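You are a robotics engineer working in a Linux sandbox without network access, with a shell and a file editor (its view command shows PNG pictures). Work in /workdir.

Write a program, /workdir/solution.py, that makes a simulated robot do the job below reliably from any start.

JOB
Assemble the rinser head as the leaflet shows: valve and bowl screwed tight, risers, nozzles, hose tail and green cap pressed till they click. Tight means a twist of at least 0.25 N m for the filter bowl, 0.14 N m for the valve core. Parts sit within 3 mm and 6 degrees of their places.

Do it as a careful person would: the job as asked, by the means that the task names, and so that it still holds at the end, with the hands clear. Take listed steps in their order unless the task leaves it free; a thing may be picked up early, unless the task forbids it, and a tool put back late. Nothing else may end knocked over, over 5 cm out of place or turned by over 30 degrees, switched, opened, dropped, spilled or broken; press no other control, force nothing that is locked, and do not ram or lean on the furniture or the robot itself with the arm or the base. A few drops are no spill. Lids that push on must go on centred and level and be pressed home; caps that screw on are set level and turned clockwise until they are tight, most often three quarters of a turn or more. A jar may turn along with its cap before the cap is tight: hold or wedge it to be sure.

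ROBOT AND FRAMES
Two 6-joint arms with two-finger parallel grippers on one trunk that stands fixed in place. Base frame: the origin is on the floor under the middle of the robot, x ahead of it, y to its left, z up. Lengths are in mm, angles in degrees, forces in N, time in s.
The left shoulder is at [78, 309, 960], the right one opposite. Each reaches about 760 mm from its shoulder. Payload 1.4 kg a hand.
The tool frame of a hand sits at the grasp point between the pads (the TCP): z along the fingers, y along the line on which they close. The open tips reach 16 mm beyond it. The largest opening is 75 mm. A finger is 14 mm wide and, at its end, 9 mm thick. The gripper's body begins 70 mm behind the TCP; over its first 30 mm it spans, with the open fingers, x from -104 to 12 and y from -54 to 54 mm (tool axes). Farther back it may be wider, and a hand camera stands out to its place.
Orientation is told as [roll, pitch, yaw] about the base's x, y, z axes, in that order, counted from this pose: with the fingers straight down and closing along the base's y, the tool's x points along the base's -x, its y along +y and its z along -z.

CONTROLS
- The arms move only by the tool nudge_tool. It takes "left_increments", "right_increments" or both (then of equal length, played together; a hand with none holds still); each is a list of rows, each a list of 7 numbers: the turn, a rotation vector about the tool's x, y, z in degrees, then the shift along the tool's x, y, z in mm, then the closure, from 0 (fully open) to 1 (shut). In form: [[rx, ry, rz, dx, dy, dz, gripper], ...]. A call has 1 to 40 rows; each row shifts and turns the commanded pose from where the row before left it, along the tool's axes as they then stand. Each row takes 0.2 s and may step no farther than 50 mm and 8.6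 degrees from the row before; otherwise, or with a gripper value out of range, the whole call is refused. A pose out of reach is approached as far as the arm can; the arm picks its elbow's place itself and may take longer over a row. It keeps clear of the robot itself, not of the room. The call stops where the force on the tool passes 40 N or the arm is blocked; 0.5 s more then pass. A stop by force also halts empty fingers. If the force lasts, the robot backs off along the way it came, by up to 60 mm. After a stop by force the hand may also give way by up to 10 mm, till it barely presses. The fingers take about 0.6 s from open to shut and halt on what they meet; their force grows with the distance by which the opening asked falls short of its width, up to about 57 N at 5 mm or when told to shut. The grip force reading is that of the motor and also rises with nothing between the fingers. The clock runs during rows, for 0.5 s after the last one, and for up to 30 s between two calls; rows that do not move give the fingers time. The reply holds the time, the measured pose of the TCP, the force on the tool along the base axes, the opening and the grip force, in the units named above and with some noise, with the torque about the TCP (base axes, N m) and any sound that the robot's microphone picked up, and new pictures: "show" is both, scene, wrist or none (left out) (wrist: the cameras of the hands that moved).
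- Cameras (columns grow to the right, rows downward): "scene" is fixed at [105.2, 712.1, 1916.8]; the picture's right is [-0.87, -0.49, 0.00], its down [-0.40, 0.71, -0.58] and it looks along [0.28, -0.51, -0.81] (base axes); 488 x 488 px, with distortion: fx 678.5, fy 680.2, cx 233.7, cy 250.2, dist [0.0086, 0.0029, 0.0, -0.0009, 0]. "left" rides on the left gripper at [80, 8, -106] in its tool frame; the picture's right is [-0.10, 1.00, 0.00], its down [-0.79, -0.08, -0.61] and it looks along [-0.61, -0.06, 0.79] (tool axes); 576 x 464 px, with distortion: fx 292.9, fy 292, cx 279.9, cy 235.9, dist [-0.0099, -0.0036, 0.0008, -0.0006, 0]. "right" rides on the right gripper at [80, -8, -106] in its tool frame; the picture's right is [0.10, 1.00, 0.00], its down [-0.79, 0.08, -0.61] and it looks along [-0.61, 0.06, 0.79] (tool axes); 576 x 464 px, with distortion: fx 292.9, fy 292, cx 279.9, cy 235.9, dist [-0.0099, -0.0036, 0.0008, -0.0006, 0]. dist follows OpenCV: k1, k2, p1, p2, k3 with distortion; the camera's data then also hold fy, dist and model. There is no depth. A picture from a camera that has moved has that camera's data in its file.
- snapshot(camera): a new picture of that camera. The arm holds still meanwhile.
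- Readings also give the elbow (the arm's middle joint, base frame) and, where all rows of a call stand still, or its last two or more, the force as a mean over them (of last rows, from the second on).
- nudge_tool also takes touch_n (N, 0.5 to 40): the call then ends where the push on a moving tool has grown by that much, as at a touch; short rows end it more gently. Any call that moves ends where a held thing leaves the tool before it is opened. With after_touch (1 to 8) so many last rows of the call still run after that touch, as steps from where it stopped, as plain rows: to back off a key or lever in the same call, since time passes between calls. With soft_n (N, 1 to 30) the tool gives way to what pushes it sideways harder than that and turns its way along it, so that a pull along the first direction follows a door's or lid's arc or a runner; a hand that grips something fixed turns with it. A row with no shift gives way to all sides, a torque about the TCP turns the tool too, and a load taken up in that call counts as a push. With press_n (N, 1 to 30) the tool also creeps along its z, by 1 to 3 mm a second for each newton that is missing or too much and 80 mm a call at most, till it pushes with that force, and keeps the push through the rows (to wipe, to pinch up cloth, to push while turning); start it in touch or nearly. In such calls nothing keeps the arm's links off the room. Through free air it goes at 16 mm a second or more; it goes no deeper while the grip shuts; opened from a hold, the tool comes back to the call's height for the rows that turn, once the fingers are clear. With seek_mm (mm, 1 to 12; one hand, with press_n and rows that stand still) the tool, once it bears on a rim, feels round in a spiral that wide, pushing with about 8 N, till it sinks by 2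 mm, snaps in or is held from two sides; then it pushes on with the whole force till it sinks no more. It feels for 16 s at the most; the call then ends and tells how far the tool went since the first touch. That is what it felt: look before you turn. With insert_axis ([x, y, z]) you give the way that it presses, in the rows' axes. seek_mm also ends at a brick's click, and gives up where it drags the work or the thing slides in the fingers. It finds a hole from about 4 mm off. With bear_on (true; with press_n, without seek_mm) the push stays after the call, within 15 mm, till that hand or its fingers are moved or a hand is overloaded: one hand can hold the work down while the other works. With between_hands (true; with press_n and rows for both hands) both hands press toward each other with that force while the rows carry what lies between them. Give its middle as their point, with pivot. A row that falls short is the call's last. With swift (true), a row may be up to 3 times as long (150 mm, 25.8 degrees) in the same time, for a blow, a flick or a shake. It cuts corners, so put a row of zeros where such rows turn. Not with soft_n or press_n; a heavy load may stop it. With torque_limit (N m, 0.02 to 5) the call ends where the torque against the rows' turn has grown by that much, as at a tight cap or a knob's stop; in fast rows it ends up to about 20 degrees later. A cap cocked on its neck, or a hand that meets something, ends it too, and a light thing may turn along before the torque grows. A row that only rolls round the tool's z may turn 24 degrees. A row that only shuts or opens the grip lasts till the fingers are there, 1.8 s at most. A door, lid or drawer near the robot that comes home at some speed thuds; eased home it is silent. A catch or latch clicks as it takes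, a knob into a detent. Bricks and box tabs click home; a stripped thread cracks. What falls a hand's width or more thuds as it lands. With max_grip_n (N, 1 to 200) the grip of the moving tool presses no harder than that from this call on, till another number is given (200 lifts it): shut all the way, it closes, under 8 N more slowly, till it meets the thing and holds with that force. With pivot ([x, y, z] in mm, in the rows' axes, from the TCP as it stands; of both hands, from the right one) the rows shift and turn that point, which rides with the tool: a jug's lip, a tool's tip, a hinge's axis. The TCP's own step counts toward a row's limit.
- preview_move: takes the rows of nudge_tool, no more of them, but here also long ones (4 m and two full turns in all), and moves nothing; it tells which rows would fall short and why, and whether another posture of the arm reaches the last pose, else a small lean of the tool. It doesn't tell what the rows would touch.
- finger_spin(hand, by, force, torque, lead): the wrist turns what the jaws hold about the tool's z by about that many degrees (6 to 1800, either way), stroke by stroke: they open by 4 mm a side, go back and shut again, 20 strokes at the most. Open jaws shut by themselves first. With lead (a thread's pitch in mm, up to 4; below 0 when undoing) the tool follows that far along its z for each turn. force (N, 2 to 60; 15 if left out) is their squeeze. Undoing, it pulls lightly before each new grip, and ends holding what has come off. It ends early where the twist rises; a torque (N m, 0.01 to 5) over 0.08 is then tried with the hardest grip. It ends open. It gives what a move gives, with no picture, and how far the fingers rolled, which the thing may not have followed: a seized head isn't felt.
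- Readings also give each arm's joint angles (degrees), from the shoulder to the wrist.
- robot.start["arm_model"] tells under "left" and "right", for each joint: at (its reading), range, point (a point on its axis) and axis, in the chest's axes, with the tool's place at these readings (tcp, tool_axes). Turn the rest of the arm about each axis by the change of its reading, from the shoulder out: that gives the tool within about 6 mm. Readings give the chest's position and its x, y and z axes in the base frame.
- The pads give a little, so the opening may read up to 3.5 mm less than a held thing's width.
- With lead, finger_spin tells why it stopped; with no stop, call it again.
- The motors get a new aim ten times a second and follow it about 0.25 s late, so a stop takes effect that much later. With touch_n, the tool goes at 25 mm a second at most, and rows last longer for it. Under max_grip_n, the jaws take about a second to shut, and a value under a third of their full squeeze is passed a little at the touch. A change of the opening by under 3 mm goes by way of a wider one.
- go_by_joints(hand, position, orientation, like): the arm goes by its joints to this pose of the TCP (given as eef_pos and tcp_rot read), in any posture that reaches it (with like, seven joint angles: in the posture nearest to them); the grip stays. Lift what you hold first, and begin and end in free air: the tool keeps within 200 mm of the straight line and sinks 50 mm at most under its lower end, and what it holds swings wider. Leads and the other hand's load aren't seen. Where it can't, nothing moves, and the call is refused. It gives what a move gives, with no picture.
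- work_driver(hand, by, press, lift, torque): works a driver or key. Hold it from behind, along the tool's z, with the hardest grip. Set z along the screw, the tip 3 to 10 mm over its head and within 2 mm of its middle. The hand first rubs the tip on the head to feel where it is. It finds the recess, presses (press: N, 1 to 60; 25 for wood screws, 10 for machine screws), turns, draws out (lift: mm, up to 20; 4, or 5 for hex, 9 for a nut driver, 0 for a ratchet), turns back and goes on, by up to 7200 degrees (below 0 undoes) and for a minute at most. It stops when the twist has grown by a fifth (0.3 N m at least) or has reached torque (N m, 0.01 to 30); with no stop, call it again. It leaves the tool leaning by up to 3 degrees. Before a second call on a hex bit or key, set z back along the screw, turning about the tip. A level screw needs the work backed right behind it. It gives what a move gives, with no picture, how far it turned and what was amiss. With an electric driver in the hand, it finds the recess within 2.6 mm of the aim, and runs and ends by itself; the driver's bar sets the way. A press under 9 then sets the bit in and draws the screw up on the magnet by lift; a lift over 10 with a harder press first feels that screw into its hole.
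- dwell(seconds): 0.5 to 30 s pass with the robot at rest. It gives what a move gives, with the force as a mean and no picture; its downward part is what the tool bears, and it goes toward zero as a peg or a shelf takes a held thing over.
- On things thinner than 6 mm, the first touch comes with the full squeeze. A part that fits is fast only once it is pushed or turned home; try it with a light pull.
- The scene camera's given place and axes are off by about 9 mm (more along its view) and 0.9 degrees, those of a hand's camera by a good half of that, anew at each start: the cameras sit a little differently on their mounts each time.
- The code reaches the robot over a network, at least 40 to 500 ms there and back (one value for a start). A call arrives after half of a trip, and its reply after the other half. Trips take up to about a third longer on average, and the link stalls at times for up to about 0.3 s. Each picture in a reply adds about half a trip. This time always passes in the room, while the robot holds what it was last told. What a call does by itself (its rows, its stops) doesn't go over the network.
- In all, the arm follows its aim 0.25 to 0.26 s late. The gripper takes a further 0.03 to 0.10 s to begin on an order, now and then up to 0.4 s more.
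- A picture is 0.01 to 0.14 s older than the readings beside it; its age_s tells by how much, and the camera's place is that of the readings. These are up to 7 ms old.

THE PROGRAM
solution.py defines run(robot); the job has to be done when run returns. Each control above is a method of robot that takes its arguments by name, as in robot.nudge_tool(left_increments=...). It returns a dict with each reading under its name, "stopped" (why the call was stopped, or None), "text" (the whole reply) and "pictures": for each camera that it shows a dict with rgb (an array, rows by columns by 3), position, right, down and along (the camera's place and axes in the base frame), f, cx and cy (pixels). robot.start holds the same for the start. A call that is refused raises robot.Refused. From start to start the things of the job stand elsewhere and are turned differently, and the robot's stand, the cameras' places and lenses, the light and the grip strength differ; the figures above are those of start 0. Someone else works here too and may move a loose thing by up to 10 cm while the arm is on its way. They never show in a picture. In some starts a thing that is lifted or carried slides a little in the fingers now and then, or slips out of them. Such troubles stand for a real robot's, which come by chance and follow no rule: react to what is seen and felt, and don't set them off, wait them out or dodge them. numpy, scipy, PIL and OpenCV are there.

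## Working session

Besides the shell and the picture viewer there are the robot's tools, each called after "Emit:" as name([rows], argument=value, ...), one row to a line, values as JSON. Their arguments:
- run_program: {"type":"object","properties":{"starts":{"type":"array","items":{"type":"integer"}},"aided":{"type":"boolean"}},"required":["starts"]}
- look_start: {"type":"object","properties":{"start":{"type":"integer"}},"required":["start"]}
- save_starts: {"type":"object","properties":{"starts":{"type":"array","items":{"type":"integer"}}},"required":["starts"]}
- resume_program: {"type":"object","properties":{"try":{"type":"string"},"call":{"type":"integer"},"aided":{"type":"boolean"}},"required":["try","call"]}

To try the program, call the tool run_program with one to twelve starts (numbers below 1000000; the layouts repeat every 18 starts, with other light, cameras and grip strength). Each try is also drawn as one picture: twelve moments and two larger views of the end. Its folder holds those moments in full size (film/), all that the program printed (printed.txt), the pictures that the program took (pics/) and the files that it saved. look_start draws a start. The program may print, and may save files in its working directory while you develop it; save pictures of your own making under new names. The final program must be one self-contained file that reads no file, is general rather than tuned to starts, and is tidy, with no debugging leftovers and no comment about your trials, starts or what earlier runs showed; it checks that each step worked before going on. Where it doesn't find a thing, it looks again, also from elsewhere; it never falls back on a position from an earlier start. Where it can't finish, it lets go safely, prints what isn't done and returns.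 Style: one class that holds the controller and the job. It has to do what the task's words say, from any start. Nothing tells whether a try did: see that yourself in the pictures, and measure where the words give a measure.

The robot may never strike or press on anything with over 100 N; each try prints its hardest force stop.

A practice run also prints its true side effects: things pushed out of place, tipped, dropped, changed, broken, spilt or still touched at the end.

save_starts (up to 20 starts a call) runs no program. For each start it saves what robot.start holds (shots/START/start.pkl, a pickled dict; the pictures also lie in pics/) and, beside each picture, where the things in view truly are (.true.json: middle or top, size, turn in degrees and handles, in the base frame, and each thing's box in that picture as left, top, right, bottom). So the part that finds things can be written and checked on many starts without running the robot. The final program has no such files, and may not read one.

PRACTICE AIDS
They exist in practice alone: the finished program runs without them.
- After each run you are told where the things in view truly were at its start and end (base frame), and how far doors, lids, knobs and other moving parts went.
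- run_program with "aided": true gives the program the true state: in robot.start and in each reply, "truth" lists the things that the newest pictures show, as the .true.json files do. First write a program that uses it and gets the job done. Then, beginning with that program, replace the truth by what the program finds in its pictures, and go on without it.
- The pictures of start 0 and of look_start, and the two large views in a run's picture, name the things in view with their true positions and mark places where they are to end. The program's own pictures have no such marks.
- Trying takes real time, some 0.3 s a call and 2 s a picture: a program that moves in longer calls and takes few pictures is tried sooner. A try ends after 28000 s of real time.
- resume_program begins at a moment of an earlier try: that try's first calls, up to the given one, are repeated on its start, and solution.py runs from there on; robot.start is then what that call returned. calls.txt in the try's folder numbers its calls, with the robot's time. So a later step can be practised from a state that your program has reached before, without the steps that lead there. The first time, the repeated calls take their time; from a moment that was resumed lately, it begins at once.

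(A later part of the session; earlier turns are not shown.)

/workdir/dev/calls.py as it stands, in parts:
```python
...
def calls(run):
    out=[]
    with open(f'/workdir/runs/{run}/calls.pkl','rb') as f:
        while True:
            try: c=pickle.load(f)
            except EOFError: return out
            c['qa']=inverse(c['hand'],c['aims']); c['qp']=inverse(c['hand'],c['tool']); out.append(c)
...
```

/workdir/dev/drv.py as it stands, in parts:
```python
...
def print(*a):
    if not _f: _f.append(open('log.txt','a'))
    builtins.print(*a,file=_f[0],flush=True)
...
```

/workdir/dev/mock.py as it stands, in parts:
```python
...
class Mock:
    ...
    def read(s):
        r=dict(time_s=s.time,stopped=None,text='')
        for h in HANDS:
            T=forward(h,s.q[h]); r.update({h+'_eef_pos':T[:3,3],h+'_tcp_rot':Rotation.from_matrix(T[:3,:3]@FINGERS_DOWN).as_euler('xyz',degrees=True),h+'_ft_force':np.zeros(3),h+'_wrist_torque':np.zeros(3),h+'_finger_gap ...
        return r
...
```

```bash
cd /workdir; cat src/g_plan.py; cat dev/exp.py; cat dev/exp_now.py; cat dev/harness.py dev/boot.py
```

```text
    # ------------------------------------------------------------ planning

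    def relief(self, but=()):
        """A height map of the bench with its things and the leaflet's stand, widened by each ring."""
        xs = RELIEF_CORNER[0] + RELIEF_CELL * np.arange(380)
        heights = np.tile(np.clip(TABLE + 2 * (xs - self.far_side()), TABLE, 1010), (700, 1)).astype(np.float32)
        solids = []
        for thing in self.things(but):
            for solid in (s for s in SHAPES[thing.kind] if s.half[2] > 0):
                points = apply(thing.pose, hull_of(solid))
                solids.append((points[:, 2].max(), (points[:, :2] - RELIEF_CORNER) / RELIEF_CELL))
        for top, cells in sorted(solids, key=lambda solid: solid[0]):
            cv2.fillConvexPoly(heights, cv2.convexHull(np.round(16 * cells).astype(np.int32)), float(top), shift=4)
        sizes = [2 * int(ring_size / RELIEF_CELL) + 1 for ring_size in RELIEF_RINGS]
        return np.dstack([cv2.dilate(heights, cv2.getStructuringElement(cv2.MORPH_ELLIPSE, (n, n))) for n in sizes])

    def hold_costs(self, hand, grasps, poses, relief, fitting=False, leeway=0.0):
        """For each grasp and each pose of a part, how awkward that is for the hand, and the tool's pose."""
        tools = poses @ np.array([grasp.pose for grasp in grasps])[:, None]
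        q = self.motors_for(hand, tools)
        margin = np.minimum(joint_margin(q), joint_margin(self.motors_for(hand, shift(z=30) @ tools)) + 3)
        lean = np.degrees(np.arccos(np.clip(-tools[..., 2, 2], -1, 1)))
        tip = np.degrees(np.arcsin(np.clip(np.abs(tools[..., 2, 1]), 0, 1)))
        cost = (lean / 32) ** 2 + (tip / 12) ** 2 + (np.maximum(18 - margin, 0) / 9) ** 2 + (q[..., 5] / 120) ** 2
        cost += (np.maximum(tools[..., 2, 0], 0) / 0.4) ** 2 + (np.maximum(40 - q[..., 3], 0) / 14) ** 2 * (1 + fitting)
        cost += fitting * ((lean / 14) ** 2 + (lean / 19) ** 4 + (tip / 2) ** 2)
        cost[(margin < 2 - leeway) | (lean > 85) | (tip > 35)] = np.inf
        if fitting:
            cost[[not grasp.fits for grasp in grasps]] = np.inf
        cost += self.bad_record(hand, tools)
        widths = np.array([grasp.width for grasp in grasps])
        for width in np.unique(widths):
            mine = np.isfinite(cost) & (widths == width)[:, None]
            cost[mine] += crowding(relief, tools[mine], width, leeway)
        return cost, tools

    def holds(self, hand, grasps, poses, relief, fitting=False):
        """For each grasp of a part that may have any of these poses, the least cost and the tool's pose for it."""
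        cost, tools = self.hold_costs(hand, grasps, poses, relief, fitting)
        best = np.arange(len(cost)), cost.argmin(1)
        return cost[best], tools[best]

    def rack_places(self, kind, stance, relief):
        """Poses in which a part could stand so between the holes of the board's rack, where the hand has more room."""
        if "board" not in self.landmarks or kind in ("bar", "bowl") or abs(stance[2, 2]) < 0.99:
            return []
        stance = turn(X * 180 * (stance[2, 2] < 0))
        places = [self.rested(kind, self.landmarks["board"].pose @ shift(x, -78) @ stance) for x in (-100, -50, 50, 100)]
        return [pose for pose in places if heights_on(relief, apply(pose, CORNERS[kind]))[:, 2].max() < RACK_TOP + 1]

    def free_places(self, kind, stance, relief, away_from=None):
        """Poses in which a part could be put down so tilted, within both hands' reach where possible."""
        stance, lying = frame(axes=stance[:3, :3]), stance[2, 2] < 0.9
        grid = np.stack(np.meshgrid(np.arange(350, 600, 8.0), np.arange(-220, 221, 8.0), TABLE), -1).reshape(-1, 3)
        grid[:, 2] = self.floor_under(grid)
        far = np.max([norm((grid - SHOULDER[hand])[:, :2], axis=1) for hand in HANDS], 0)
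        if away_from is not None:
            far += 4 * np.maximum(170 - norm((grid - away_from)[:, :2], axis=1), 0)
        places = self.rack_places(kind, stance, relief) if kind == "seal" else []
        for yaw in range(0, 180, 30) if kind == "bar" else range(0, 360, 45) if lying else (0,):
            axes = turn(Z * yaw) @ stance @ shift(z=-HEIGHT[kind] / 2)
            cover = apply(axes, CORNERS[kind][::3])
            if kind == "bar":
                feet = apply(axes, CORNERS[kind][::3] * [0.4, 1, 1])
            else:
                feet = np.vstack([cover, cover + 7 * unit(cover * [1, 1, 0])])
            flat = np.abs(heights_on(relief, grid[:, None] + feet)[..., 0] - grid[:, 2:]).max(1) < 1
            above = heights_on(relief, grid[:, None] + cover) - grid[:, 2, None, None]
            crowd = heights_on(relief, grid[:, None] + (RADIUS[kind] + 22) * ring(12))[..., -1] - grid[:, 2:]
            inland = inland_at(self.inland, grid[:, None] + cover).min(1)
            cost = far + 3 * np.clip(crowd, 0, 40).mean(1) + 3 * np.maximum(110 - inland, 0)
            cost[(grid[:, 2] > TABLE + 15) & (kind != "bar")] = np.inf
            cost[~flat | (above[..., 2].max(1) > 1) | (inland < (25 if kind == "bar" else 60))] = np.inf
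            for _ in range(1 if lying else 2 if kind == "bar" else 3):
                if np.isfinite(cost.min()):
                    spot = grid[cost.argmin()]
                    places.append(self.rested(kind, frame(spot) @ axes))
                    cost[norm(grid - spot, axis=1) < 60] = np.inf
        return places

    def seat_poses(self, step, manifold):
        """The poses in which a part may be let go of at its seat; a far bar has to come a little askew."""
        pose = manifold @ frame(step.place + Z * step.slack)
        tips = (0, -2, 2, -4, 4, -6, 6) if step.kind == "bar" else (0,)
        return np.concatenate([spins_of(step.kind, pose @ turn(X * tip)) for tip in tips])

    def stop_at(self, grasps, poses, relief, fitting=False):
        """A place in a chain of moves, with each hand's holds there."""
        return Record(pose=poses[0], fitting=fitting, rest=np.inf, move=None,
                      holds={hand: self.holds(hand, grasps, poses, relief, fitting) for hand in HANDS})

    def link(self, part, grasps, start, goals):
        """Gives a stop the move to one of the goals that leaves the least cost to the end."""
        own = np.array([grasp.cost for grasp in grasps])
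        for goal, hand in itertools.product(goals, HANDS):
            cost = own + start.holds[hand][0] + goal.holds[hand][0] + goal.rest + 6
            best = cost.argmin()
            if goal is not start and cost[best] < start.rest:
                start.rest, start.move = cost[best], Record(
                    part=part, hand=hand, grasp=grasps[best], pick=start.holds[hand][1][best], cost=cost[best],
                    place=goal.holds[hand][1][best] @ inv(grasps[best].pose), final=goal.fitting)

    def move_toward(self, part, step, without=()):
        """The first move of the best chain of moves that takes a part to its seat by way of free places, or None."""
        relief, grasps = self.relief([part, *without]), GRASPS[part.kind]
        tips = range(-28, 29, 7) if part.kind == "bar" else (0,)  # the fingers roll a bar square to them as they shut
        rolled = [part.pose @ shift(z=15) @ turn(X * tip) @ shift(z=-15) for tip in tips]
        source = self.stop_at(grasps, np.concatenate([spins_of(part.kind, pose) for pose in rolled]), relief)
        if np.isinf([source.holds[hand][0] for hand in HANDS]).all():
            return None
        stops = [self.stop_at(grasps, self.seat_poses(step, self.landmarks["manifold"].pose), relief, True)]
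        stops[0].rest = 0
        stages = [(self.free_places, np.eye(4), 13), (self.rack_places, np.eye(4), 24),
                  (self.free_places, turn(Y * 90), 34), *[(self.rack_places, part.pose, 45)] * int(part.pose[2, 2] < 0)]
        self.link(part, grasps, source, stops)
        for places, stance, enough in stages[:1] if part.kind in ("bar", "seal") else stages:
            if source.rest > enough:
                stops += [self.stop_at(grasps, spins_of(part.kind, pose), relief)
                          for pose in places(part.kind, stance, relief)]
                for start in [*stops[1:] * 3, source]:
                    self.link(part, grasps, start, stops)
        return source.move

    def move_aside(self, part, away_from):
        """The best move that takes a part, just as it lies, to a free place far enough from a point, or None."""
        relief, grasps = self.relief([part]), any_pinches(part)
        stops = [self.stop_at(grasps, turns_of(part.kind, pose), relief)
                 for pose in self.free_places(part.kind, part.pose, relief, away_from)]
        for stop in stops:
            stop.rest = 0
        source = self.stop_at(grasps, part.pose[None], relief)
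        self.link(part, grasps, source, stops)
        return source.move

    def next_move(self, step):
        """What to move next for a step of the leaflet: one of its parts, or else what is in the way of one."""
        mine = [part for part in self.loose() if part.kind == step.kind]
        mine.sort(key=lambda part: norm(middle_of(part)[:2] - SHOULDER["right"][:2]) + 300 * (part.pose[2, 2] < 0.9))
        for part in mine:
            move = self.move_toward(part, step)
            if move:
                return move
        for part in mine:
            near = sorted(self.loose(), key=lambda other: norm(middle_of(other) - middle_of(part)))[1:5]
            for group in [*([other] for other in near), near[:2], near]:
                if self.move_toward(part, step, group):
                    moves = (self.move_aside(other, middle_of(part)) for other in group)
                    move = next(filter(None, moves), None)
                    if move:
                        return move
            move = self.move_aside(part, middle_of(part))
            if move:
                return move
        for part in mine:
            part.lost = True
        raise Missing(f"no grasp reaches the {step.kind}")

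START=int(os.getcwd().split('start')[-1].split('_')[0])
MAXSB=10; TLIMIT=2400
class Abort(Exception): pass
def tru(J,kind,near):
    T=[t for t in J.robot.last.get('truth') or [] if KIND.get(t['name'])==kind]
    if not T: return None
    return min(T,key=lambda t:norm(near-np.array(t['centre'])))
def say(J,part,label,*more):
    t=tru(J,part.kind,middle_of(part)); M=tru(J,'manifold',np.zeros(3))
    if t is None: return log('  ##',label,part.kind,middle_of(part).round(1),*more)
    c=np.array(t['centre'])
    rel=(apply(inv(upright(M)),c)-Z*(DECK+HEIGHT[part.kind]/2)).round(1) if M and norm(c-M['centre'])<170 else ''
    log('  ##',label,part.kind,'err',(middle_of(part)-c).round(1),'tilt %.1f/%d'%(angle_between(part.pose[:3,2],Z),t['tilt']),'yaw',t['yaw'],rel,*more)
class Dev(RinserAssembly):
    def play(s,hand,aims,**o):
        a=s.aim[hand]
        try: return super().play(hand,aims,**o)
        finally:
            fn=sys._getframe(1); chain=[]
            while fn and len(chain)<5: chain.append(fn.f_code.co_name); fn=fn.f_back
            with open('calls.pkl','ab') as f: pickle.dump(dict(n=s.robot.n,hand=hand,aims=np.array([a,*aims]),q=s.joints(hand),tool=s.tool_reading(hand),F=s.reading[hand+'_ft_force'],T=s.reading[hand+'_wrist_torque'],chain=chain,t=s.reading['time_s'],held=s.held[hand] and s.held[hand].kind,stop=s.reading['stopped'],post=np.array(s.posture[hand]),bias=np.array(s.bias[hand]),sense=np.array(s.sense[hand]),true=s.tool(hand)),f)
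    def learn(s,hand,point,meant,share=.8):
        try: return super().learn(hand,point,meant,share)
        except Setback: log('  MISS',meant-apply(s.tool(hand),point),'q',s.joints(hand),'post',s.posture[hand],'F',s.reading[hand+'_ft_force']); raise
    def picture(s,hand):
        s._v=super().picture(hand); return s._v
    def take_bearings(s,view,kinds=LANDMARKS):
        a=s.tool(view.hand)[:3,3]; ok=super().take_bearings(view,kinds); log('  bearings',ok,(s.tool(view.hand)[:3,3]-a).round(1))
        if not ok and len(kinds)==1: save_view(s,view,[('manifold',s.landmarks['manifold'].pose)],'nobear')
        return ok
    def track(s,part,view):
        a=middle_of(part); c=super().track(part,view); say(s,part,'track',(middle_of(part)-a).round(1),'same' if c is not None else 'LOST' if part.lost else 'OTHER')
        save_view(s,view,[(part.kind,part.pose)],'look '+part.kind); return c
    def see_in_hand(s,view):
        p=s.held[view.hand]; b=p.in_hand; f=super().see_in_hand(view); d=untwist(p.in_hand@inv(b))
        p.kind=='nozzle' and s.robot.verbose and log('tipz',(inv(p.in_hand)@[0,0,14.5,1])[:3].round(1)); say(s,p,'held','d',d[[0,1,2,4]].round(1),'q %.2f s %.2f'%(f.quality,f.score)); save_view(s,view,[(p.kind,p.pose)],'held '+p.kind); return f
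    def see_seat(s,view,step):
        P=super().see_seat(view,step); M=s.landmarks['manifold'].pose
        if P is not M: log('  seat',(apply(inv(M)@P,step.place)-step.place).round(1))
        return P
    def see_fitted(s,part,view):
        r=super().see_fitted(part,view); say(s,part,'FITTED','rise',r and round(r,1),'clicks',s.clicks); save_view(s,view,[(part.kind,part.pose)],'fitted '+part.kind); return r
    def notice_gaps(s,view):
        super().notice_gaps(view)
        for p in s.parts:
            if p.lost: say(s,p,'GAP')
    def next_move(s,step):
        m=super().next_move(step); d=lambda T:f"{np.degrees(np.arccos(-T[2,2]*.999999))*np.sign(T[2,0]):.0f}"
        log('MOVE',m.part.kind,m.hand,'final' if m.final else 'to %s'%m.place[:3,3].round(),d(m.pick),'>',d(m.place@m.grasp.pose),'cost %.0f'%m.cost,'t',s.reading['time_s']); return m
    def foot(s,hand,point=None,line=None):
        if point is None: point,line=s.held[hand].in_hand[:3,3],s._m
        return str((apply(s.tool(hand),point)-line).round(1)).replace('  ',' ').replace('[ ','[').replace(' ]',']')
    def dip(s,hand,goal,heights):
        super().dip(hand,goal,heights); s._d.append(s.foot(hand))
    def lower(s,hand,point,most):
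        n=s.robot.n; a=apply(s.tool(hand),point); super().lower(hand,point,most); s._low=f'low {2*(s.robot.n-n)}:{s.foot(hand,point,a)}'
        if hasattr(s,'_d'): s._d.append(s._low)
    def try_seat(s,hand,step,goal,enough):
        s._d=[]; s._m=apply(goal,s.held[hand].in_hand[:3,3]); r=None
        try: r=super().try_seat(hand,step,goal,enough); return r
        finally: log('  TRY',step.kind,r,'n',sum(d[0]=='[' for d in s._d)-1,*s._d[-3 if 'press' not in s._d[-1] else -4:],'clicks',s.clicks); del s._d
    def press(s,hand,point,line,brace,most,clicks):
        n=s.robot.n; super().press(hand,point,line,brace,most,clicks); t=f'press {3+2.5*(s.robot.n-n-1)} {s.foot(hand,point,line)}'
        s._d.append(t) if hasattr(s,'_d') else log('  ',s._low,t,'clicks',s.clicks,'/',clicks)
    def arrive(s,hand,goal,near):
        n=s.robot.n; r=super().arrive(hand,goal,near); log('  arrive',s.robot.n-n,s.foot(hand,np.zeros(3),goal[:3,3])); return r
    def poke(s,part,most):
        log('POKE',part.kind,part.seat[0],most); super().poke(part,most)
    def stroke_for(s,part):
        r=super().stroke_for(part); log('STROKE',r[0],len(r[2])*STROKE_STEP,'lean',angle_between(-r[2][0][:3,2],Z).round(),r[1].pose[:3,3]); return r
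    def stroke(s,hand,tools,strains):
        n=s.robot.n; off=(s.tool(hand)-tools[0])[:3,3].round(1); r=super().stroke(hand,tools,strains); log('  stroke',s.held[hand].turned,'off',off,'calls',s.robot.n-n,np.round(strains,2),r); return r
    def go_on(s):
        if s.reading['time_s']>TLIMIT: raise Abort()
        n=len(s.steps_left())
        if n!=getattr(s,'_left',n) and not any(s.held.values()): s._left=n; mark(s,f'step {12-n}')
        s._left=n
        try: return super().go_on()
        except Setback as e:
            log('SETBACK',e,'|',' '.join(f.name for f in traceback.extract_tb(e.__traceback__)[2:]),'t',s.reading['time_s']); s._sb=getattr(s,'_sb',0)+1
            if s._sb>=MAXSB: raise Abort()
            raise
    def look_over(s): log('LOOKOVER'); super().look_over()
    def inspect(s,part): log('INSPECT',part.kind); return super().inspect(part)
    def lookout(s,hand,part,tool):
        r=super().lookout(hand,part,tool); a=norm(untwist(inv(r)@tool)[3:])
        if a>1 or r[2,3]-tool[2,3]>70: log('  lookout',round(a),round(r[2,3]-tool[2,3]))
        return r
    def look_for(s,kind,near=None):
        log('LOOKFOR',kind,near); r=super().look_for(kind,near); r and say(s,s.parts[-1],'found'); return r
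    def __getstate__(s): return {}
def begin(robot):
    J=Dev(robot); robot.verbose=0
    if restore(J) is None:
        views=J.survey()
        for kind,count in PARTS.items(): J.parts+=J.search(kind,views,count)
        log('FOUND',len(J.parts),[(p.kind,round(angle_between(p.pose[:3,2],Z))) for p in J.parts if p.pose[2,2]<.999])
        for s in J.sightings: slim(s.view,{})
        J.sightings=[]; mark(J,'survey',views=views); del views
    else:
        for p in J.fitted(): p.step=next(t for t in LEAFLET if t.kind==p.kind and norm(t.place-p.step.place)<1e-6)
    return J
def mark(J,name,**extra):
    J.play('right',[J.aim['right']]); J.__dict__.pop('_v',0); checkpoint(J,name,**extra)
exec(open('/workdir/dev/exp_now.py').read())
import inspect as _i,textwrap as _t
TLIMIT=760
def askew(p): return (abs(p.pose[2,2]) if p.kind in BOTH_WAYS_UP else p.pose[2,2])<.95
exec(_t.dedent(_i.getsource(RinserAssembly.next_move)).replace("if part.kind == step.kind]","if part.kind == step.kind and (askew(part) or step.kind in ('seal','tail','bar'))]"))
RinserAssembly.next_move=next_move
def steps_left(s):
    todo=[t for t in LEAFLET if any(p.kind==t.kind and askew(p) for p in s.loose()) and not s.part_for(t)]
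    return todo+[t for t in LEAFLET if t.kind in('tail','seal') and not s.part_for(t)]
RinserAssembly.steps_left=steps_left
PATIENCE=100
def experiment(robot):
    J=begin(robot)
    try: J.assemble()
    except Setback as e: log('GAVE UP',e)
    except Abort: log('ABORT t',J.reading['time_s']); return
    J.finish(); log('END clicks',J.clicks,'left',len(J.steps_left()),'t',J.reading['time_s'])
exec(open('/workdir/dev/boot.py').read())
import builtins,traceback,copy
_log=open('log.txt','a')
def log(*a): builtins.print(*a,file=_log,flush=True)
STD=('eef_pos','tcp_rot','ft_force','mean force','wrist_torque','finger_gap','finger_force','joint angles','elbow','joints allow','chest ','time_s','stops so far')
class Proxy:
    def __init__(s,robot): s.r=robot; s.start=robot.start; s.Refused=robot.Refused; s.n=0; s.J=None; s.truth={}; s.note(robot.start); s.last=robot.start; s.verbose=1
    def note(s,r):
        for t in r.get('truth') or []: pass
        if r.get('truth'): s.seen=r['truth']
    def __getattr__(s,name):
        f=getattr(s.r,name)
        def call(**k):
            r=f(**k); s.n+=1; s.note(r)
            h=k.get('hand') or ('left' if 'left_increments' in k else 'right')
            if name=='preview_move': log(f'[{s.n}] preview',r['text']); return r
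            s.last=r; fn=sys._getframe(1); chain=[]
            while fn and len(chain)<4:
                if fn.f_code.co_name not in('play','follow','call','run','<module>'): chain.append(fn.f_code.co_name)
                fn=fn.f_back
            ex=[l for l in r['text'].split('\n') if l.strip() and not any(x in l[:25] for x in STD) and not l.startswith('truth')]
            opts={a:b for a,b in k.items() if not a.endswith('increments') and a not in('hand','show')}
            rows=len(k.get(h+'_increments',[]))
            if s.verbose or (r['stopped'] and 'torque' not in r['stopped']) or any('heard' in e for e in ex): log(f"[{s.n}] {r['time_s']} {'<'.join(chain[:2])} {h[0]}{rows} {opts or ''} F={r[h+'_ft_force']} g={r[h+'_finger_gap']}/{r[h+'_finger_force']}",*([e[:300] for e in ex] or [r['stopped'] or '']))
            return r
        return call
def keyof(r): return np.r_[r['time_s'],r['left_eef_pos'],r['right_eef_pos']]
def slim(o,seen):
    "drops big arrays from views"
    if isinstance(o,Record) and hasattr(o,'rgb') and id(o) not in seen:
        seen[id(o)]=(o,{k:o.__dict__.pop(k) for k in('colours','bench','clear','edges') if k in o.__dict__})
def checkpoint(J,name,**extra):
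    seen={}
    for v in [s.view for s in J.sightings]+list(extra.get('views',[]))+list(getattr(J,'views',[])): slim(v,seen)
    d={k:v for k,v in J.__dict__.items() if k not in('robot','reading')}
    f=f'/workdir/cache/ck/{os.path.basename(os.getcwd())}_{J.robot.n}_{os.getpid()}'
    pickle.dump((d,extra,J.robot.n),open(f+'.pkl','wb')); np.save(f+'.npy',keyof(J.reading))
    for o,kept in seen.values(): o.__dict__.update(kept)
    log(f'CHECKPOINT {name} call {J.robot.n}')
def restore(J):
    if J.reading['time_s']==0: return None
    fs=sorted(glob.glob('/workdir/cache/ck/*.npy'),key=lambda f:(norm(np.load(f)-keyof(J.reading)).round(1),-os.path.getmtime(f)))
    d,extra,n=pickle.load(open(fs[0][:-4]+'.pkl','rb')); log('RESTORED',fs[0],norm(np.load(fs[0])-keyof(J.reading)))
    J.__dict__.update(d); J.robot.n=n
    for v in getattr(J,'views',[]): e=v.eye; J.develop(v); v.eye=e; v.bench=over_bench(v,J.inland)
    return extra
def truth_pose(t):
    k=KIND[t['name']]
    if t['tilt']<1: return upright(t)
    return frame(t['centre'])@turn(Z*t['yaw'])@turn(Y*t['tilt'])@shift(z=-HEIGHT[k]/2)
_shots=[0]
def save_view(J,v,things=(),label='',z=1.5,box=None):
    _shots[0]+=1; name=f'{J.robot.n:04d}_{label}'.replace(' ','_')
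    os.makedirs('my',exist_ok=True)
    cv2.imwrite(f'my/{name}.jpg',overlay(v,things,z,box,1.2,name)[...,::-1])
    d={k:x for k,x in v.__dict__.items() if k not in('colours','bench','clear','rgb','edges')}
    pickle.dump((d,cv2.imencode('.png',v.rgb)[1],list(things),J.mount(v.hand),J.cloth[v.hand],J.robot.last.get('truth')),open(f'my/{name}.pkl','wb'))
exec(open('/workdir/dev/exp.py').read())
def run(robot):
    t0=time.process_time()
    try: experiment(Proxy(robot))
    except Exception: log(traceback.format_exc()); print('EXC')
    import resource; log('cpu',round(time.process_time()-t0),'rss',resource.getrusage(0).ru_maxrss//1024)
import sys,os; sys.path.insert(0,'/workdir/dev')
import pickle,time,glob
def assemble(): return ''.join(open(f).read() for f in sorted(glob.glob('/workdir/src/[a-z]_*.py')))
_src=assemble(); _fn=f'/tmp/rinser_{os.getpid()}.py'; open(_fn,'w').write(_src); exec(compile(_src,_fn,'exec'))
cv2.setNumThreads(1)
import vw
np.set_printoptions(precision=2,suppress=True,linewidth=200)
KIND={'rinser manifold':'manifold','bowl seal':'seal','filter cartridge':'cartridge','spray bar':'bar','filter bowl':'bowl','hose tail':'tail','valve core':'core','valve cap':'cap','riser pipe':'riser','spray nozzle':'nozzle','rinser parts board':'board'}
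def runname(s): return f'00{6 if s<9 else 7}_start{s}'
def load(s):
    P=vw.pics(runname(s)); J=RinserAssembly(Record(start=P[0][3])); V=[]; T={}
    for i,c,p,r in P:
        if 'cmd' in r: J.aim={h:frame(*r['cmd'][h]) for h in HANDS}
        if c!='scene': J.reading=r; v=J.raw_view(c); v.tag=r.get('tag'); V.append(v)
        for t in r.get('truth',[]):
            if t['name'] in KIND and not any(k[0]==KIND[t['name']] and norm(np.subtract(k[1],t['centre']))<8 for k in T): T[KIND[t['name']],tuple(t['centre'])]=t
    return J,V,[dict(t,kind=k[0]) for k,t in T.items()]
def overlay(v,things,z=2,box=None,gain=1,label=None):
    im=cv2.resize(np.clip(v.rgb*float(gain),0,255).astype(np.uint8),None,fx=z,fy=z,interpolation=cv2.INTER_CUBIC)
    for kind,pose in things:
        pts=outline(SHAPES[kind],(inv(pose)@v.eye)[:3,3])[0]
        for u in pixels_of(v,apply(pose,pts)):
            if np.abs(u).max()<2000: cv2.circle(im,tuple(np.round((u+.5)*z-.5).astype(int)),1 if z>1.5 else 0,(255,0,255),-1)
    if box is not None:
        c,w=box; u=np.round((pixels_of(v,c)+.5)*z).astype(int); im=cv2.getRectSubPix(im,(int(w*z),int(w*z)),(float(u[0]),float(u[1])))
    im=np.ascontiguousarray(im[::-1,::-1])
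    if label is not None: cv2.putText(im,str(label),(3,12),0,0.45,(80,255,80),1)
    return im
def pmap(f,items):
    import multiprocessing as mp
    with mp.get_context('fork').Pool(2) as p: return p.map(f,items,1)
def upright(t): return planar(*t['centre'][:2],t['foot_top_z'][0],t['yaw'])
def tcache(s): return pickle.load(open(f'/workdir/cache/t{s}.pkl','rb'))
PAINT=dict(cloth=(60,45,60),wood=(150,120,80),grey=(110,120,130),blue=(40,100,255),brass=(255,120,0),steel=(255,0,255),black=(0,0,0),white=(255,255,255),yellow=(255,255,0),red=(255,0,0),glass=(0,200,200),green=(0,220,0),brown=(70,30,0),navy=(0,0,120))
def painted(v): return np.clip(np.tensordot(v.colours/255,np.array([PAINT[n] for n in COLOUR],float),(0,0))*(.4+.6*v.clear[...,None]),0,255).astype(np.uint8)[::-1,::-1]
def load_shot(f,colours=False):
    d,png,things,mount,cloth,truth=pickle.load(open(f,'rb')); v=Record(**d); v.rgb=cv2.imdecode(png,1); v.clear=clear_of_gripper(v,mount); v.mount=mount; v.truth=truth
    if colours: v.colours=colour_shares(v.rgb,cloth); v.bench=over_bench(v,None); v.edges=edge_field(v.rgb)
    return v,things
```

```bash
cd /workdir; python3 dev/br.py 029_start6 200 | tail -50; ls runs/029_start6/my | tail -30
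```

```text
6: ~nozL ~nozL ~seaL seaR0 <fingers missed seal> seaR8 LOST <seal does not show where it was> LOOK-sea ~seaL GAP LOOK-noz ~nozL ~nozL OTHER ~nozL ~seaL seaR0+ ~taiL taiR0+ END clicks 1 left 0 cpu 104 rss
0223_held_seal.jpg
0223_held_seal.pkl
0226_held_seal.jpg
0226_held_seal.pkl
0241_look_seal.jpg
0241_look_seal.pkl
0254_held_seal.jpg
0254_held_seal.pkl
0257_held_seal.jpg
0257_held_seal.pkl
0261_held_seal.jpg
0261_held_seal.pkl
0275_fitted_seal.jpg
0275_fitted_seal.pkl
0281_look_tail.jpg
0281_look_tail.pkl
0289_held_tail.jpg
0289_held_tail.pkl
0292_held_tail.jpg
0292_held_tail.pkl
0306_look_tail.jpg
0306_look_tail.pkl
0314_held_tail.jpg
0314_held_tail.pkl
0317_held_tail.jpg
0317_held_tail.pkl
0320_held_tail.jpg
0320_held_tail.pkl
0335_fitted_tail.jpg
0335_fitted_tail.pkl
```

```bash
cd /workdir; grep -n -B12 -A8 "missed the seal" runs/029_start6/log.txt | cut -c1-220; ls runs/029_start6/my | grep jpg | head -40; cat dev/calls.py
```

```text
18-CHECKPOINT step 10 call 104
19-MOVE seal left to [412.  40. 766.] -0 > 0 cost 17 t 191.9
20-  bearings True [1.  0.9 1.7]
21-  ## track seal err [-0.2 -0.1  0.7] tilt 0.0/0 yaw -90.0  [-0.1 -0.   0.3] same
22-  arrive 3 [0.1 1.1 -0.4]
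23-  ## held seal err [-0.1  0.3  0.4] tilt 0.5/2 yaw -90.0  d [-0.3  0.  -0.6 -0.4] q 0.78 s 1.72
24-  ## held seal err [ 0.4 -2.6  0.5] tilt 0.8/1 yaw 0.0  d [ 0.1  0.   0.1 -0.4] q 0.91 s 1.81
25-  bearings True [-0.2  1.8 -0.9]
26-MOVE seal right final 0 > 0 cost 8 t 230.3
27-  bearings True [ 1.4 -1.7 -2.3]
28-  ## track seal err [-0.2 -0.4  0.1] tilt 0.0/0 yaw -1.0  [1.6 0.5 0.4] same
29-  arrive 1 [-1. -1.2 0.1]
30:SETBACK the fingers missed the seal | advance pick grip t 251.4
31-MOVE seal right final 8 > 8 cost 13 t 251.4
32-  bearings False [0. 0. 0.]
33-  ## track seal err [-43.2  -3.4  17.1] tilt 0.0/180 yaw -149.0  [0. 0. 0.] LOST
34-SETBACK the seal does not show where it was | advance pick t 255.3
35-LOOKFOR seal [413.77  39.57 768.13]
36-  bearings True [ 1.7 -0.7 -0.9]
37-  bearings False [0. 0. 0.]
38-  ## found seal err [-0.1  1.6  0.5] tilt 0.0/180 yaw -149.0 
0054_look_nozzle.jpg
0062_held_nozzle.jpg
0065_held_nozzle.jpg
0080_look_nozzle.jpg
0090_held_nozzle.jpg
0093_held_nozzle.jpg
0107_look_seal.jpg
0117_held_seal.jpg
0120_held_seal.jpg
0133_look_seal.jpg
0143_look_seal.jpg
0154_look_seal.jpg
0163_look_nozzle.jpg
0172_held_nozzle.jpg
0176_held_nozzle.jpg
0188_look_nozzle.jpg
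0191_look_nozzle.jpg
0200_held_nozzle.jpg
0203_held_nozzle.jpg
0214_look_seal.jpg
0223_held_seal.jpg
0226_held_seal.jpg
0241_look_seal.jpg
0254_held_seal.jpg
0257_held_seal.jpg
0261_held_seal.jpg
0275_fitted_seal.jpg
0281_look_tail.jpg
0289_held_tail.jpg
0292_held_tail.jpg
0306_look_tail.jpg
0314_held_tail.jpg
0317_held_tail.jpg
0320_held_tail.jpg
0335_fitted_tail.jpg
exec(open('/workdir/dev/boot.py').read())
def calls(run):
    out=[]
    with open(f'/workdir/runs/{run}/calls.pkl','rb') as f:
        while True:
            try: c=pickle.load(f)
            except EOFError: return out
            c['qa']=inverse(c['hand'],c['aims']); c['qp']=inverse(c['hand'],c['tool']); out.append(c)
def plots(panels,name='a',w=420,h=250,n=3):
    ims=[]; COL=[(255,80,80),(80,255,80),(90,140,255),(255,255,0),(255,0,255),(0,255,255)]
    for title,series in panels:
        im=np.zeros((h,w,3),np.uint8); P=np.vstack([np.c_[s[0],s[1]] for s in series]); lo,hi=np.nanmin(P,0),np.nanmax(P,0); f=lambda p:np.int32((p-lo)/(hi-lo+1e-9)*[w-20,-(h-30)]+[10,h-10])
        cv2.line(im,tuple(f(np.array([lo[0],0]))),tuple(f(np.array([hi[0],0]))),(70,70,70))
        for s,c in zip(series,COL*3):
            p=f(np.c_[s[0],s[1]])
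            if len(s)==2: cv2.polylines(im,[p],False,c,1,cv2.LINE_AA)
            for u in p: cv2.circle(im,tuple(u),1 if len(s)==2 else 2,c,-1)
        cv2.putText(im,f'{title} x {lo[0]:.1f}..{hi[0]:.1f} y {lo[1]:.2f}..{hi[1]:.2f}',(3,12),0,.42,(255,255,255)); ims.append(im)
    vw.sheet(ims,n,name)
```

```bash
cd /workdir; for r in 17 10 9; do echo == $r; grep -n -B9 -A3 -E "SETBACK the (fingers missed the seal|.* hand's fingers met)" runs/029_start$r/log.txt | cut -c1-200 | head -40; done
```

```text
== 17
6-  arrive 1 [-0.1 -1.  2.1]
7-  ## held cartridge err [-2.   2.3 -7.7] tilt 89.7/89 yaw 176.0  d [-3.  -0.2  4.6  0.2] q 0.64 s 1.49
8-  ## held cartridge err [-2.8 -2.4 -0.9] tilt 0.9/2 yaw 115.0 [  -1.7 -154.9    3.4] d [ 3.2  0.1 -3.8 -0.8] q 0.70 s -0.11
9-  bearings True [ 4.4  2.2 -0.4]
10-CHECKPOINT step 10 call 77
11-MOVE seal left final -30 > -30 cost 27 t 167.6
12-  bearings True [2.2 0.7 0.5]
13-  ## track seal err [-0.3  0.3  0.9] tilt 0.0/0 yaw -90.0  [-0.9 -0.7  1. ] same
14-  arrive 1 [-0.2 0.  1.5]
15:SETBACK the fingers missed the seal | advance pick grip t 183.7
16-MOVE seal left final -30 > -30 cost 28 t 183.7
17-  bearings True [ 2.1 -0.3  0.6]
18-  ## track seal err [ 21.7  20.3 -13.1] tilt 0.0/91 yaw -170.0  [0. 0. 0.] LOST
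== 10
84-  TRY seal False n 2 [-0.6 0.3 4.7] [0.9 -0.7 0.5] low 6:[0.3 0.5 -3.6] press 8.0 [0.5 -0.4 2.7] clicks 0
85-  TRY seal False n 4 [-0.2 0.3 6.6] [1.1 1.2 0.2] low 4:[0.7 0.6 -1.7] press 8.0 [0. 1.8 2.8] clicks 0
86-SETBACK the seal sits awry in the fingers | advance fit enter line_up t 532.6
87-  ## held seal err [-3.3  5.2  0.9] tilt 4.7/4 yaw 160.0  d [ 0.2  0.   0.9 -4.8] q 0.78 s 1.62
88-  bearings True [ 4.5 -5.  -2.2]
89-MOVE seal right final 0 > 0 cost 13 t 551.8
90-  bearings True [ 4.1 -4.8 -1.9]
91-  ## track seal err [ 0.9 -0.6  0.6] tilt 0.0/0 yaw 159.0  [-1.7 -1.8  0.9] same
92-  arrive 1 [-0.5 0.1 1.]
93:SETBACK the fingers missed the seal | advance pick grip t 565.3
94-MOVE seal right final -15 > -15 cost 13 t 565.3
95-  bearings True [ 4.6 -3.8 -2.5]
96-  ## track seal err [ 1.6 -0.9  0.8] tilt 0.0/0 yaw 155.0  [ 9.7 -0.2  0.2] OTHER
== 9
20-  bearings True [-0.1  1.   2. ]
21-  ## track seal err [-0.9  0.7  0.8] tilt 0.0/0 yaw -90.0  [-0.1 -0.1  0.5] same
22-  arrive 2 [-1.3 -0.1 -1.2]
23-  ## held seal err [-1.4  1.3  0.4] tilt 0.9/1 yaw -91.0  d [ 0.6 -0.2 -0.1 -0. ] q 0.82 s 1.74
24-  ## held seal err [-1.5 -3.5  0.4] tilt 0.3/1 yaw 169.0  d [-0.   0.   0.   0.1] q 0.86 s 1.74
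25-  bearings True [ 1.8  3.8 -0.1]
26-MOVE seal right final 8 > 8 cost 17 t 243.7
27-  bearings True [ 2.6 -5.2 -2.4]
28-  ## track seal err [0.1 0.6 0.1] tilt 0.0/0 yaw 170.0  [-0.9 -1.2  0.4] same
29:SETBACK the right hand's fingers met something | advance pick arrive arrive t 275.5
30-MOVE seal right final -23 > -23 cost 18 t 275.5
31-  bearings True [ 1.1  2.7 -7.4]
32-  ## track seal err [-0.1  6.  -1.2] tilt 0.0/0 yaw 170.0  [-0.1  5.4 -1.3] same
```

```bash
cd /workdir; export OMP_NUM_THREADS=1 OPENBLAS_NUM_THREADS=1; cat > /tmp/s1.py <<'E'
exec(open('/workdir/dev/calls.py').read())
import re
def show(run,a,b):
    print(run)
    for c in calls(run):
        if a<=c['n']<=b:
            T=c['true']; print(c['n'],c['t'],'<'.join(c['chain'][:3]),c['hand'][0],T[:3,3].round(1),'z',T[:3,2].round(3),'ytilt %.1f'%np.degrees(np.arcsin(T[2,1])),'F',c['F'],c['stop'])
show('029_start6',133,143); show('029_start17',78,92)
E
python3 /tmp/s1.py; ls runs/029_start6/ runs/029_start6/pics | head -30; sed -n 133,142p runs/029_start6/calls.txt | cut -c1-250; grep -n "^seal\|\"seal\"" src/*.py | cut -c1-220
```

```text
029_start6
133 241.6 still_view<picture<picture r [410.1  45.4 834.9] z [ 0.01  0.01 -1.  ] ytilt -0.8 F [-2.3, -2.6, -0.7] None
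134 243.9 drive<follow<approach r [411.9  45.6 813.5] z [-0. -0. -1.] ytilt 0.2 F [-1.6, -1.8, 0.2] None
135 245.2 drive<follow<approach r [411.1  38.8 797.7] z [-0.   -0.03 -1.  ] ytilt 0.5 F [0.1, 0.0, 0.2] None
136 246.4 drive<follow<approach r [411.4  39.1 786.2] z [ 0.01 -0.03 -1.  ] ytilt 0.0 F [0.6, 1.4, 0.5] None
137 247.4 drive<follow<approach r [413.8  40.1 785. ] z [ 0.02 -0.03 -1.  ] ytilt -0.7 F [1.1, 0.4, 1.6] None
138 248.7 drive<follow<approach r [412.8  38.4 779.1] z [ 0.01 -0.03 -1.  ] ytilt -0.5 F [0.6, 1.1, 0.7] None
139 250.2 drive<grip<pick r [413.2  35.4 777.2] z [ 0.01 -0.03 -1.  ] ytilt -0.4 F [3.1, 2.1, -0.1] None
140 251.4 set_gap<grip<pick r [412.9  35.3 778.6] z [ 0.01 -0.03 -1.  ] ytilt -0.3 F [1.3, 1.7, -0.8] None
141 253.7 drive<follow<go r [409.2  48.7 842.2] z [ 0.07 -0.11 -0.99] ytilt -0.4 F [-1.6, -1.0, -0.4] None
143 255.3 still_view<picture<picture r [409.3  48.9 842.3] z [ 0.07 -0.11 -0.99] ytilt -0.4 F [-0.3, -1.1, -0.3] None
029_start17
78 170.8 drive<follow<go l [485.7 186.5 828.6] z [ 0.39  0.32 -0.86] ytilt -0.2 F [-0.1, -0.2, 1.9] None
80 172.7 still_view<picture<picture l [485.3 187.7 827.6] z [ 0.38  0.32 -0.86] ytilt -0.0 F [-0.1, -0.4, 1.4] None
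81 175.3 drive<follow<approach l [482.6 184.4 803. ] z [ 0.38  0.32 -0.87] ytilt 0.1 F [0.2, -0.7, -0.2] None
82 176.9 drive<follow<approach l [486.7 184.8 796.8] z [ 0.34  0.34 -0.87] ytilt 2.7 F [-1.4, 1.4, 1.1] None
83 178.3 drive<follow<approach l [483.6 186.3 785.1] z [ 0.36  0.34 -0.87] ytilt 1.9 F [0.7, -0.2, 0.2] None
84 179.7 drive<follow<approach l [484.4 184.5 778. ] z [ 0.39  0.33 -0.86] ytilt 0.3 F [1.4, -0.1, -0.9] None
85 180.9 drive<follow<approach l [484.1 185.9 773.5] z [ 0.4   0.33 -0.86] ytilt -0.2 F [1.2, 0.6, -0.2] None
86 182.1 drive<grip<pick l [486.2 185.2 775.2] z [ 0.4   0.33 -0.86] ytilt -0.8 F [0.0, 0.7, 0.5] None
87 183.7 set_gap<grip<pick l [485.7 185.7 775.1] z [ 0.4   0.33 -0.86] ytilt -0.6 F [-1.5, 0.5, 0.1] None
88 186.4 drive<follow<go l [484.2 184.5 824.3] z [ 0.25  0.43 -0.87] ytilt 0.1 F [-1.7, -0.2, -0.6] None
90 188.3 still_view<picture<picture l [484.2 184.5 824.3] z [ 0.25  0.43 -0.87] ytilt 0.1 F [-0.6, 0.6, 0.8] None
91 192.9 drive<follow<go l [440.  202.8 923.3] z [ 0.25 -0.06 -0.97] ytilt 0.0 F [2.3, -0.5, -0.7] None
runs/029_start6/:
calls.pkl
calls.txt
film
film.png
log.txt
my
pics
printed.txt
solution.py

runs/029_start6/pics:
000_left.json
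000_left.png
000_right.json
000_right.png
000_scene.json
000_scene.png
008_left.json
008_left.png
012_left.json
012_left.png
016_left.json
016_left.png
019_left.json
019_left.png
023_left.json
023_left.png
027_left.json
027_left.png
133 241.6 s nudge_tool
134 243.9 s nudge_tool
135 245.2 s nudge_tool
136 246.4 s nudge_tool
137 247.4 s nudge_tool
138 248.7 s nudge_tool
139 250.2 s nudge_tool
140 251.4 s nudge_tool
141 253.7 s nudge_tool
142 254.5 s go_by_joints
src/b_shapes.py:45:    "seal": [hoop("red", 21.7, 2.1)],
src/b_shapes.py:54:PARTS = {"bar": 1, "seal": 1, "cap": 1, "nozzle": 4, "cartridge": 1, "riser": 2, "bowl": 1, "tail": 1, "core": 1}
src/b_shapes.py:55:KEY_COLOUR = {"bar": "blue", "seal": "red", "cap": "green", "nozzle": "yellow", "cartridge": "white", "riser": "white",
src/b_shapes.py:57:TILTS = {"bar": (0,), "seal": (0,), "cap": (0, 49, 180), "nozzle": (0, 90, 122, 180), "cartridge": (0, 90),
src/b_shapes.py:59:PROPPED = {**dict.fromkeys(PARTS, (20, 45, 70, 110, 135, 160)), "bar": (-8, 8), "seal": (12, 25, 40, 60),
src/b_shapes.py:61:BOTH_WAYS_UP = ("riser", "cartridge", "seal")
src/c_grasps.py:40:           "tail": ((21, 20, 0), (36, 12, 2)), "seal": ((2, 48, 0),)}
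src/c_grasps.py:41:GRASP_LEEWAY = {"nozzle": (1.6, 2.2, 1.8), "seal": (2.2, 1.6, 1.5), "cap": (2.2, 2.5, 2), "core": (2, 2.5, 2.2),
src/c_grasps.py:59:    depths = {"seal": (11, 14), "nozzle": (4, 8, 11, 12.5)}.get(kind, (3, 7, 11))
src/c_grasps.py:61:        steep = min(abs(lean), 180 - abs(lean)) if kind == "seal" else 0
src/c_grasps.py:63:    if kind not in ("seal", "cap"):
src/c_grasps.py:118:           seat("seal", NECK, 0, 11, "rest", 5),
src/e_find.py:56:        blur = (0.8 if kind == "seal" else 0.35) * SIZE[kind] / cell
src/e_find.py:117:        if best and (tilts or kind != "seal"):
src/g_plan.py:59:        places = self.rack_places(kind, stance, relief) if kind == "seal" else []
src/g_plan.py:116:        for places, stance, enough in stages[:1] if part.kind in ("bar", "seal") else stages:
src/h_job.py:237:            for stance in (np.eye(4), turn(Y * 90))[:1 if part.kind in ("bar", "seal") else 2]:
```

```bash
cd /workdir; python3 - <<'E'
import cv2,numpy as np
fs=['runs/029_start6/my/0133_look_seal.jpg','runs/029_start6/my/0143_look_seal.jpg','runs/029_start6/my/0117_held_seal.jpg']
import glob
fs+=sorted(glob.glob('runs/029_start17/my/*seal.jpg'))[:2]
print(fs)
ims=[cv2.resize(cv2.imread(f),(648,522)) for f in fs]
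ims+= [np.zeros_like(ims[0])]*(6-len(ims))
cv2.imwrite('v/a.png',np.vstack([np.hstack(ims[:3]),np.hstack(ims[3:])]))
E
```

```text
['runs/029_start6/my/0133_look_seal.jpg', 'runs/029_start6/my/0143_look_seal.jpg', 'runs/029_start6/my/0117_held_seal.jpg', 'runs/029_start17/my/0080_look_seal.jpg', 'runs/029_start17/my/0090_look_seal.jpg']
```

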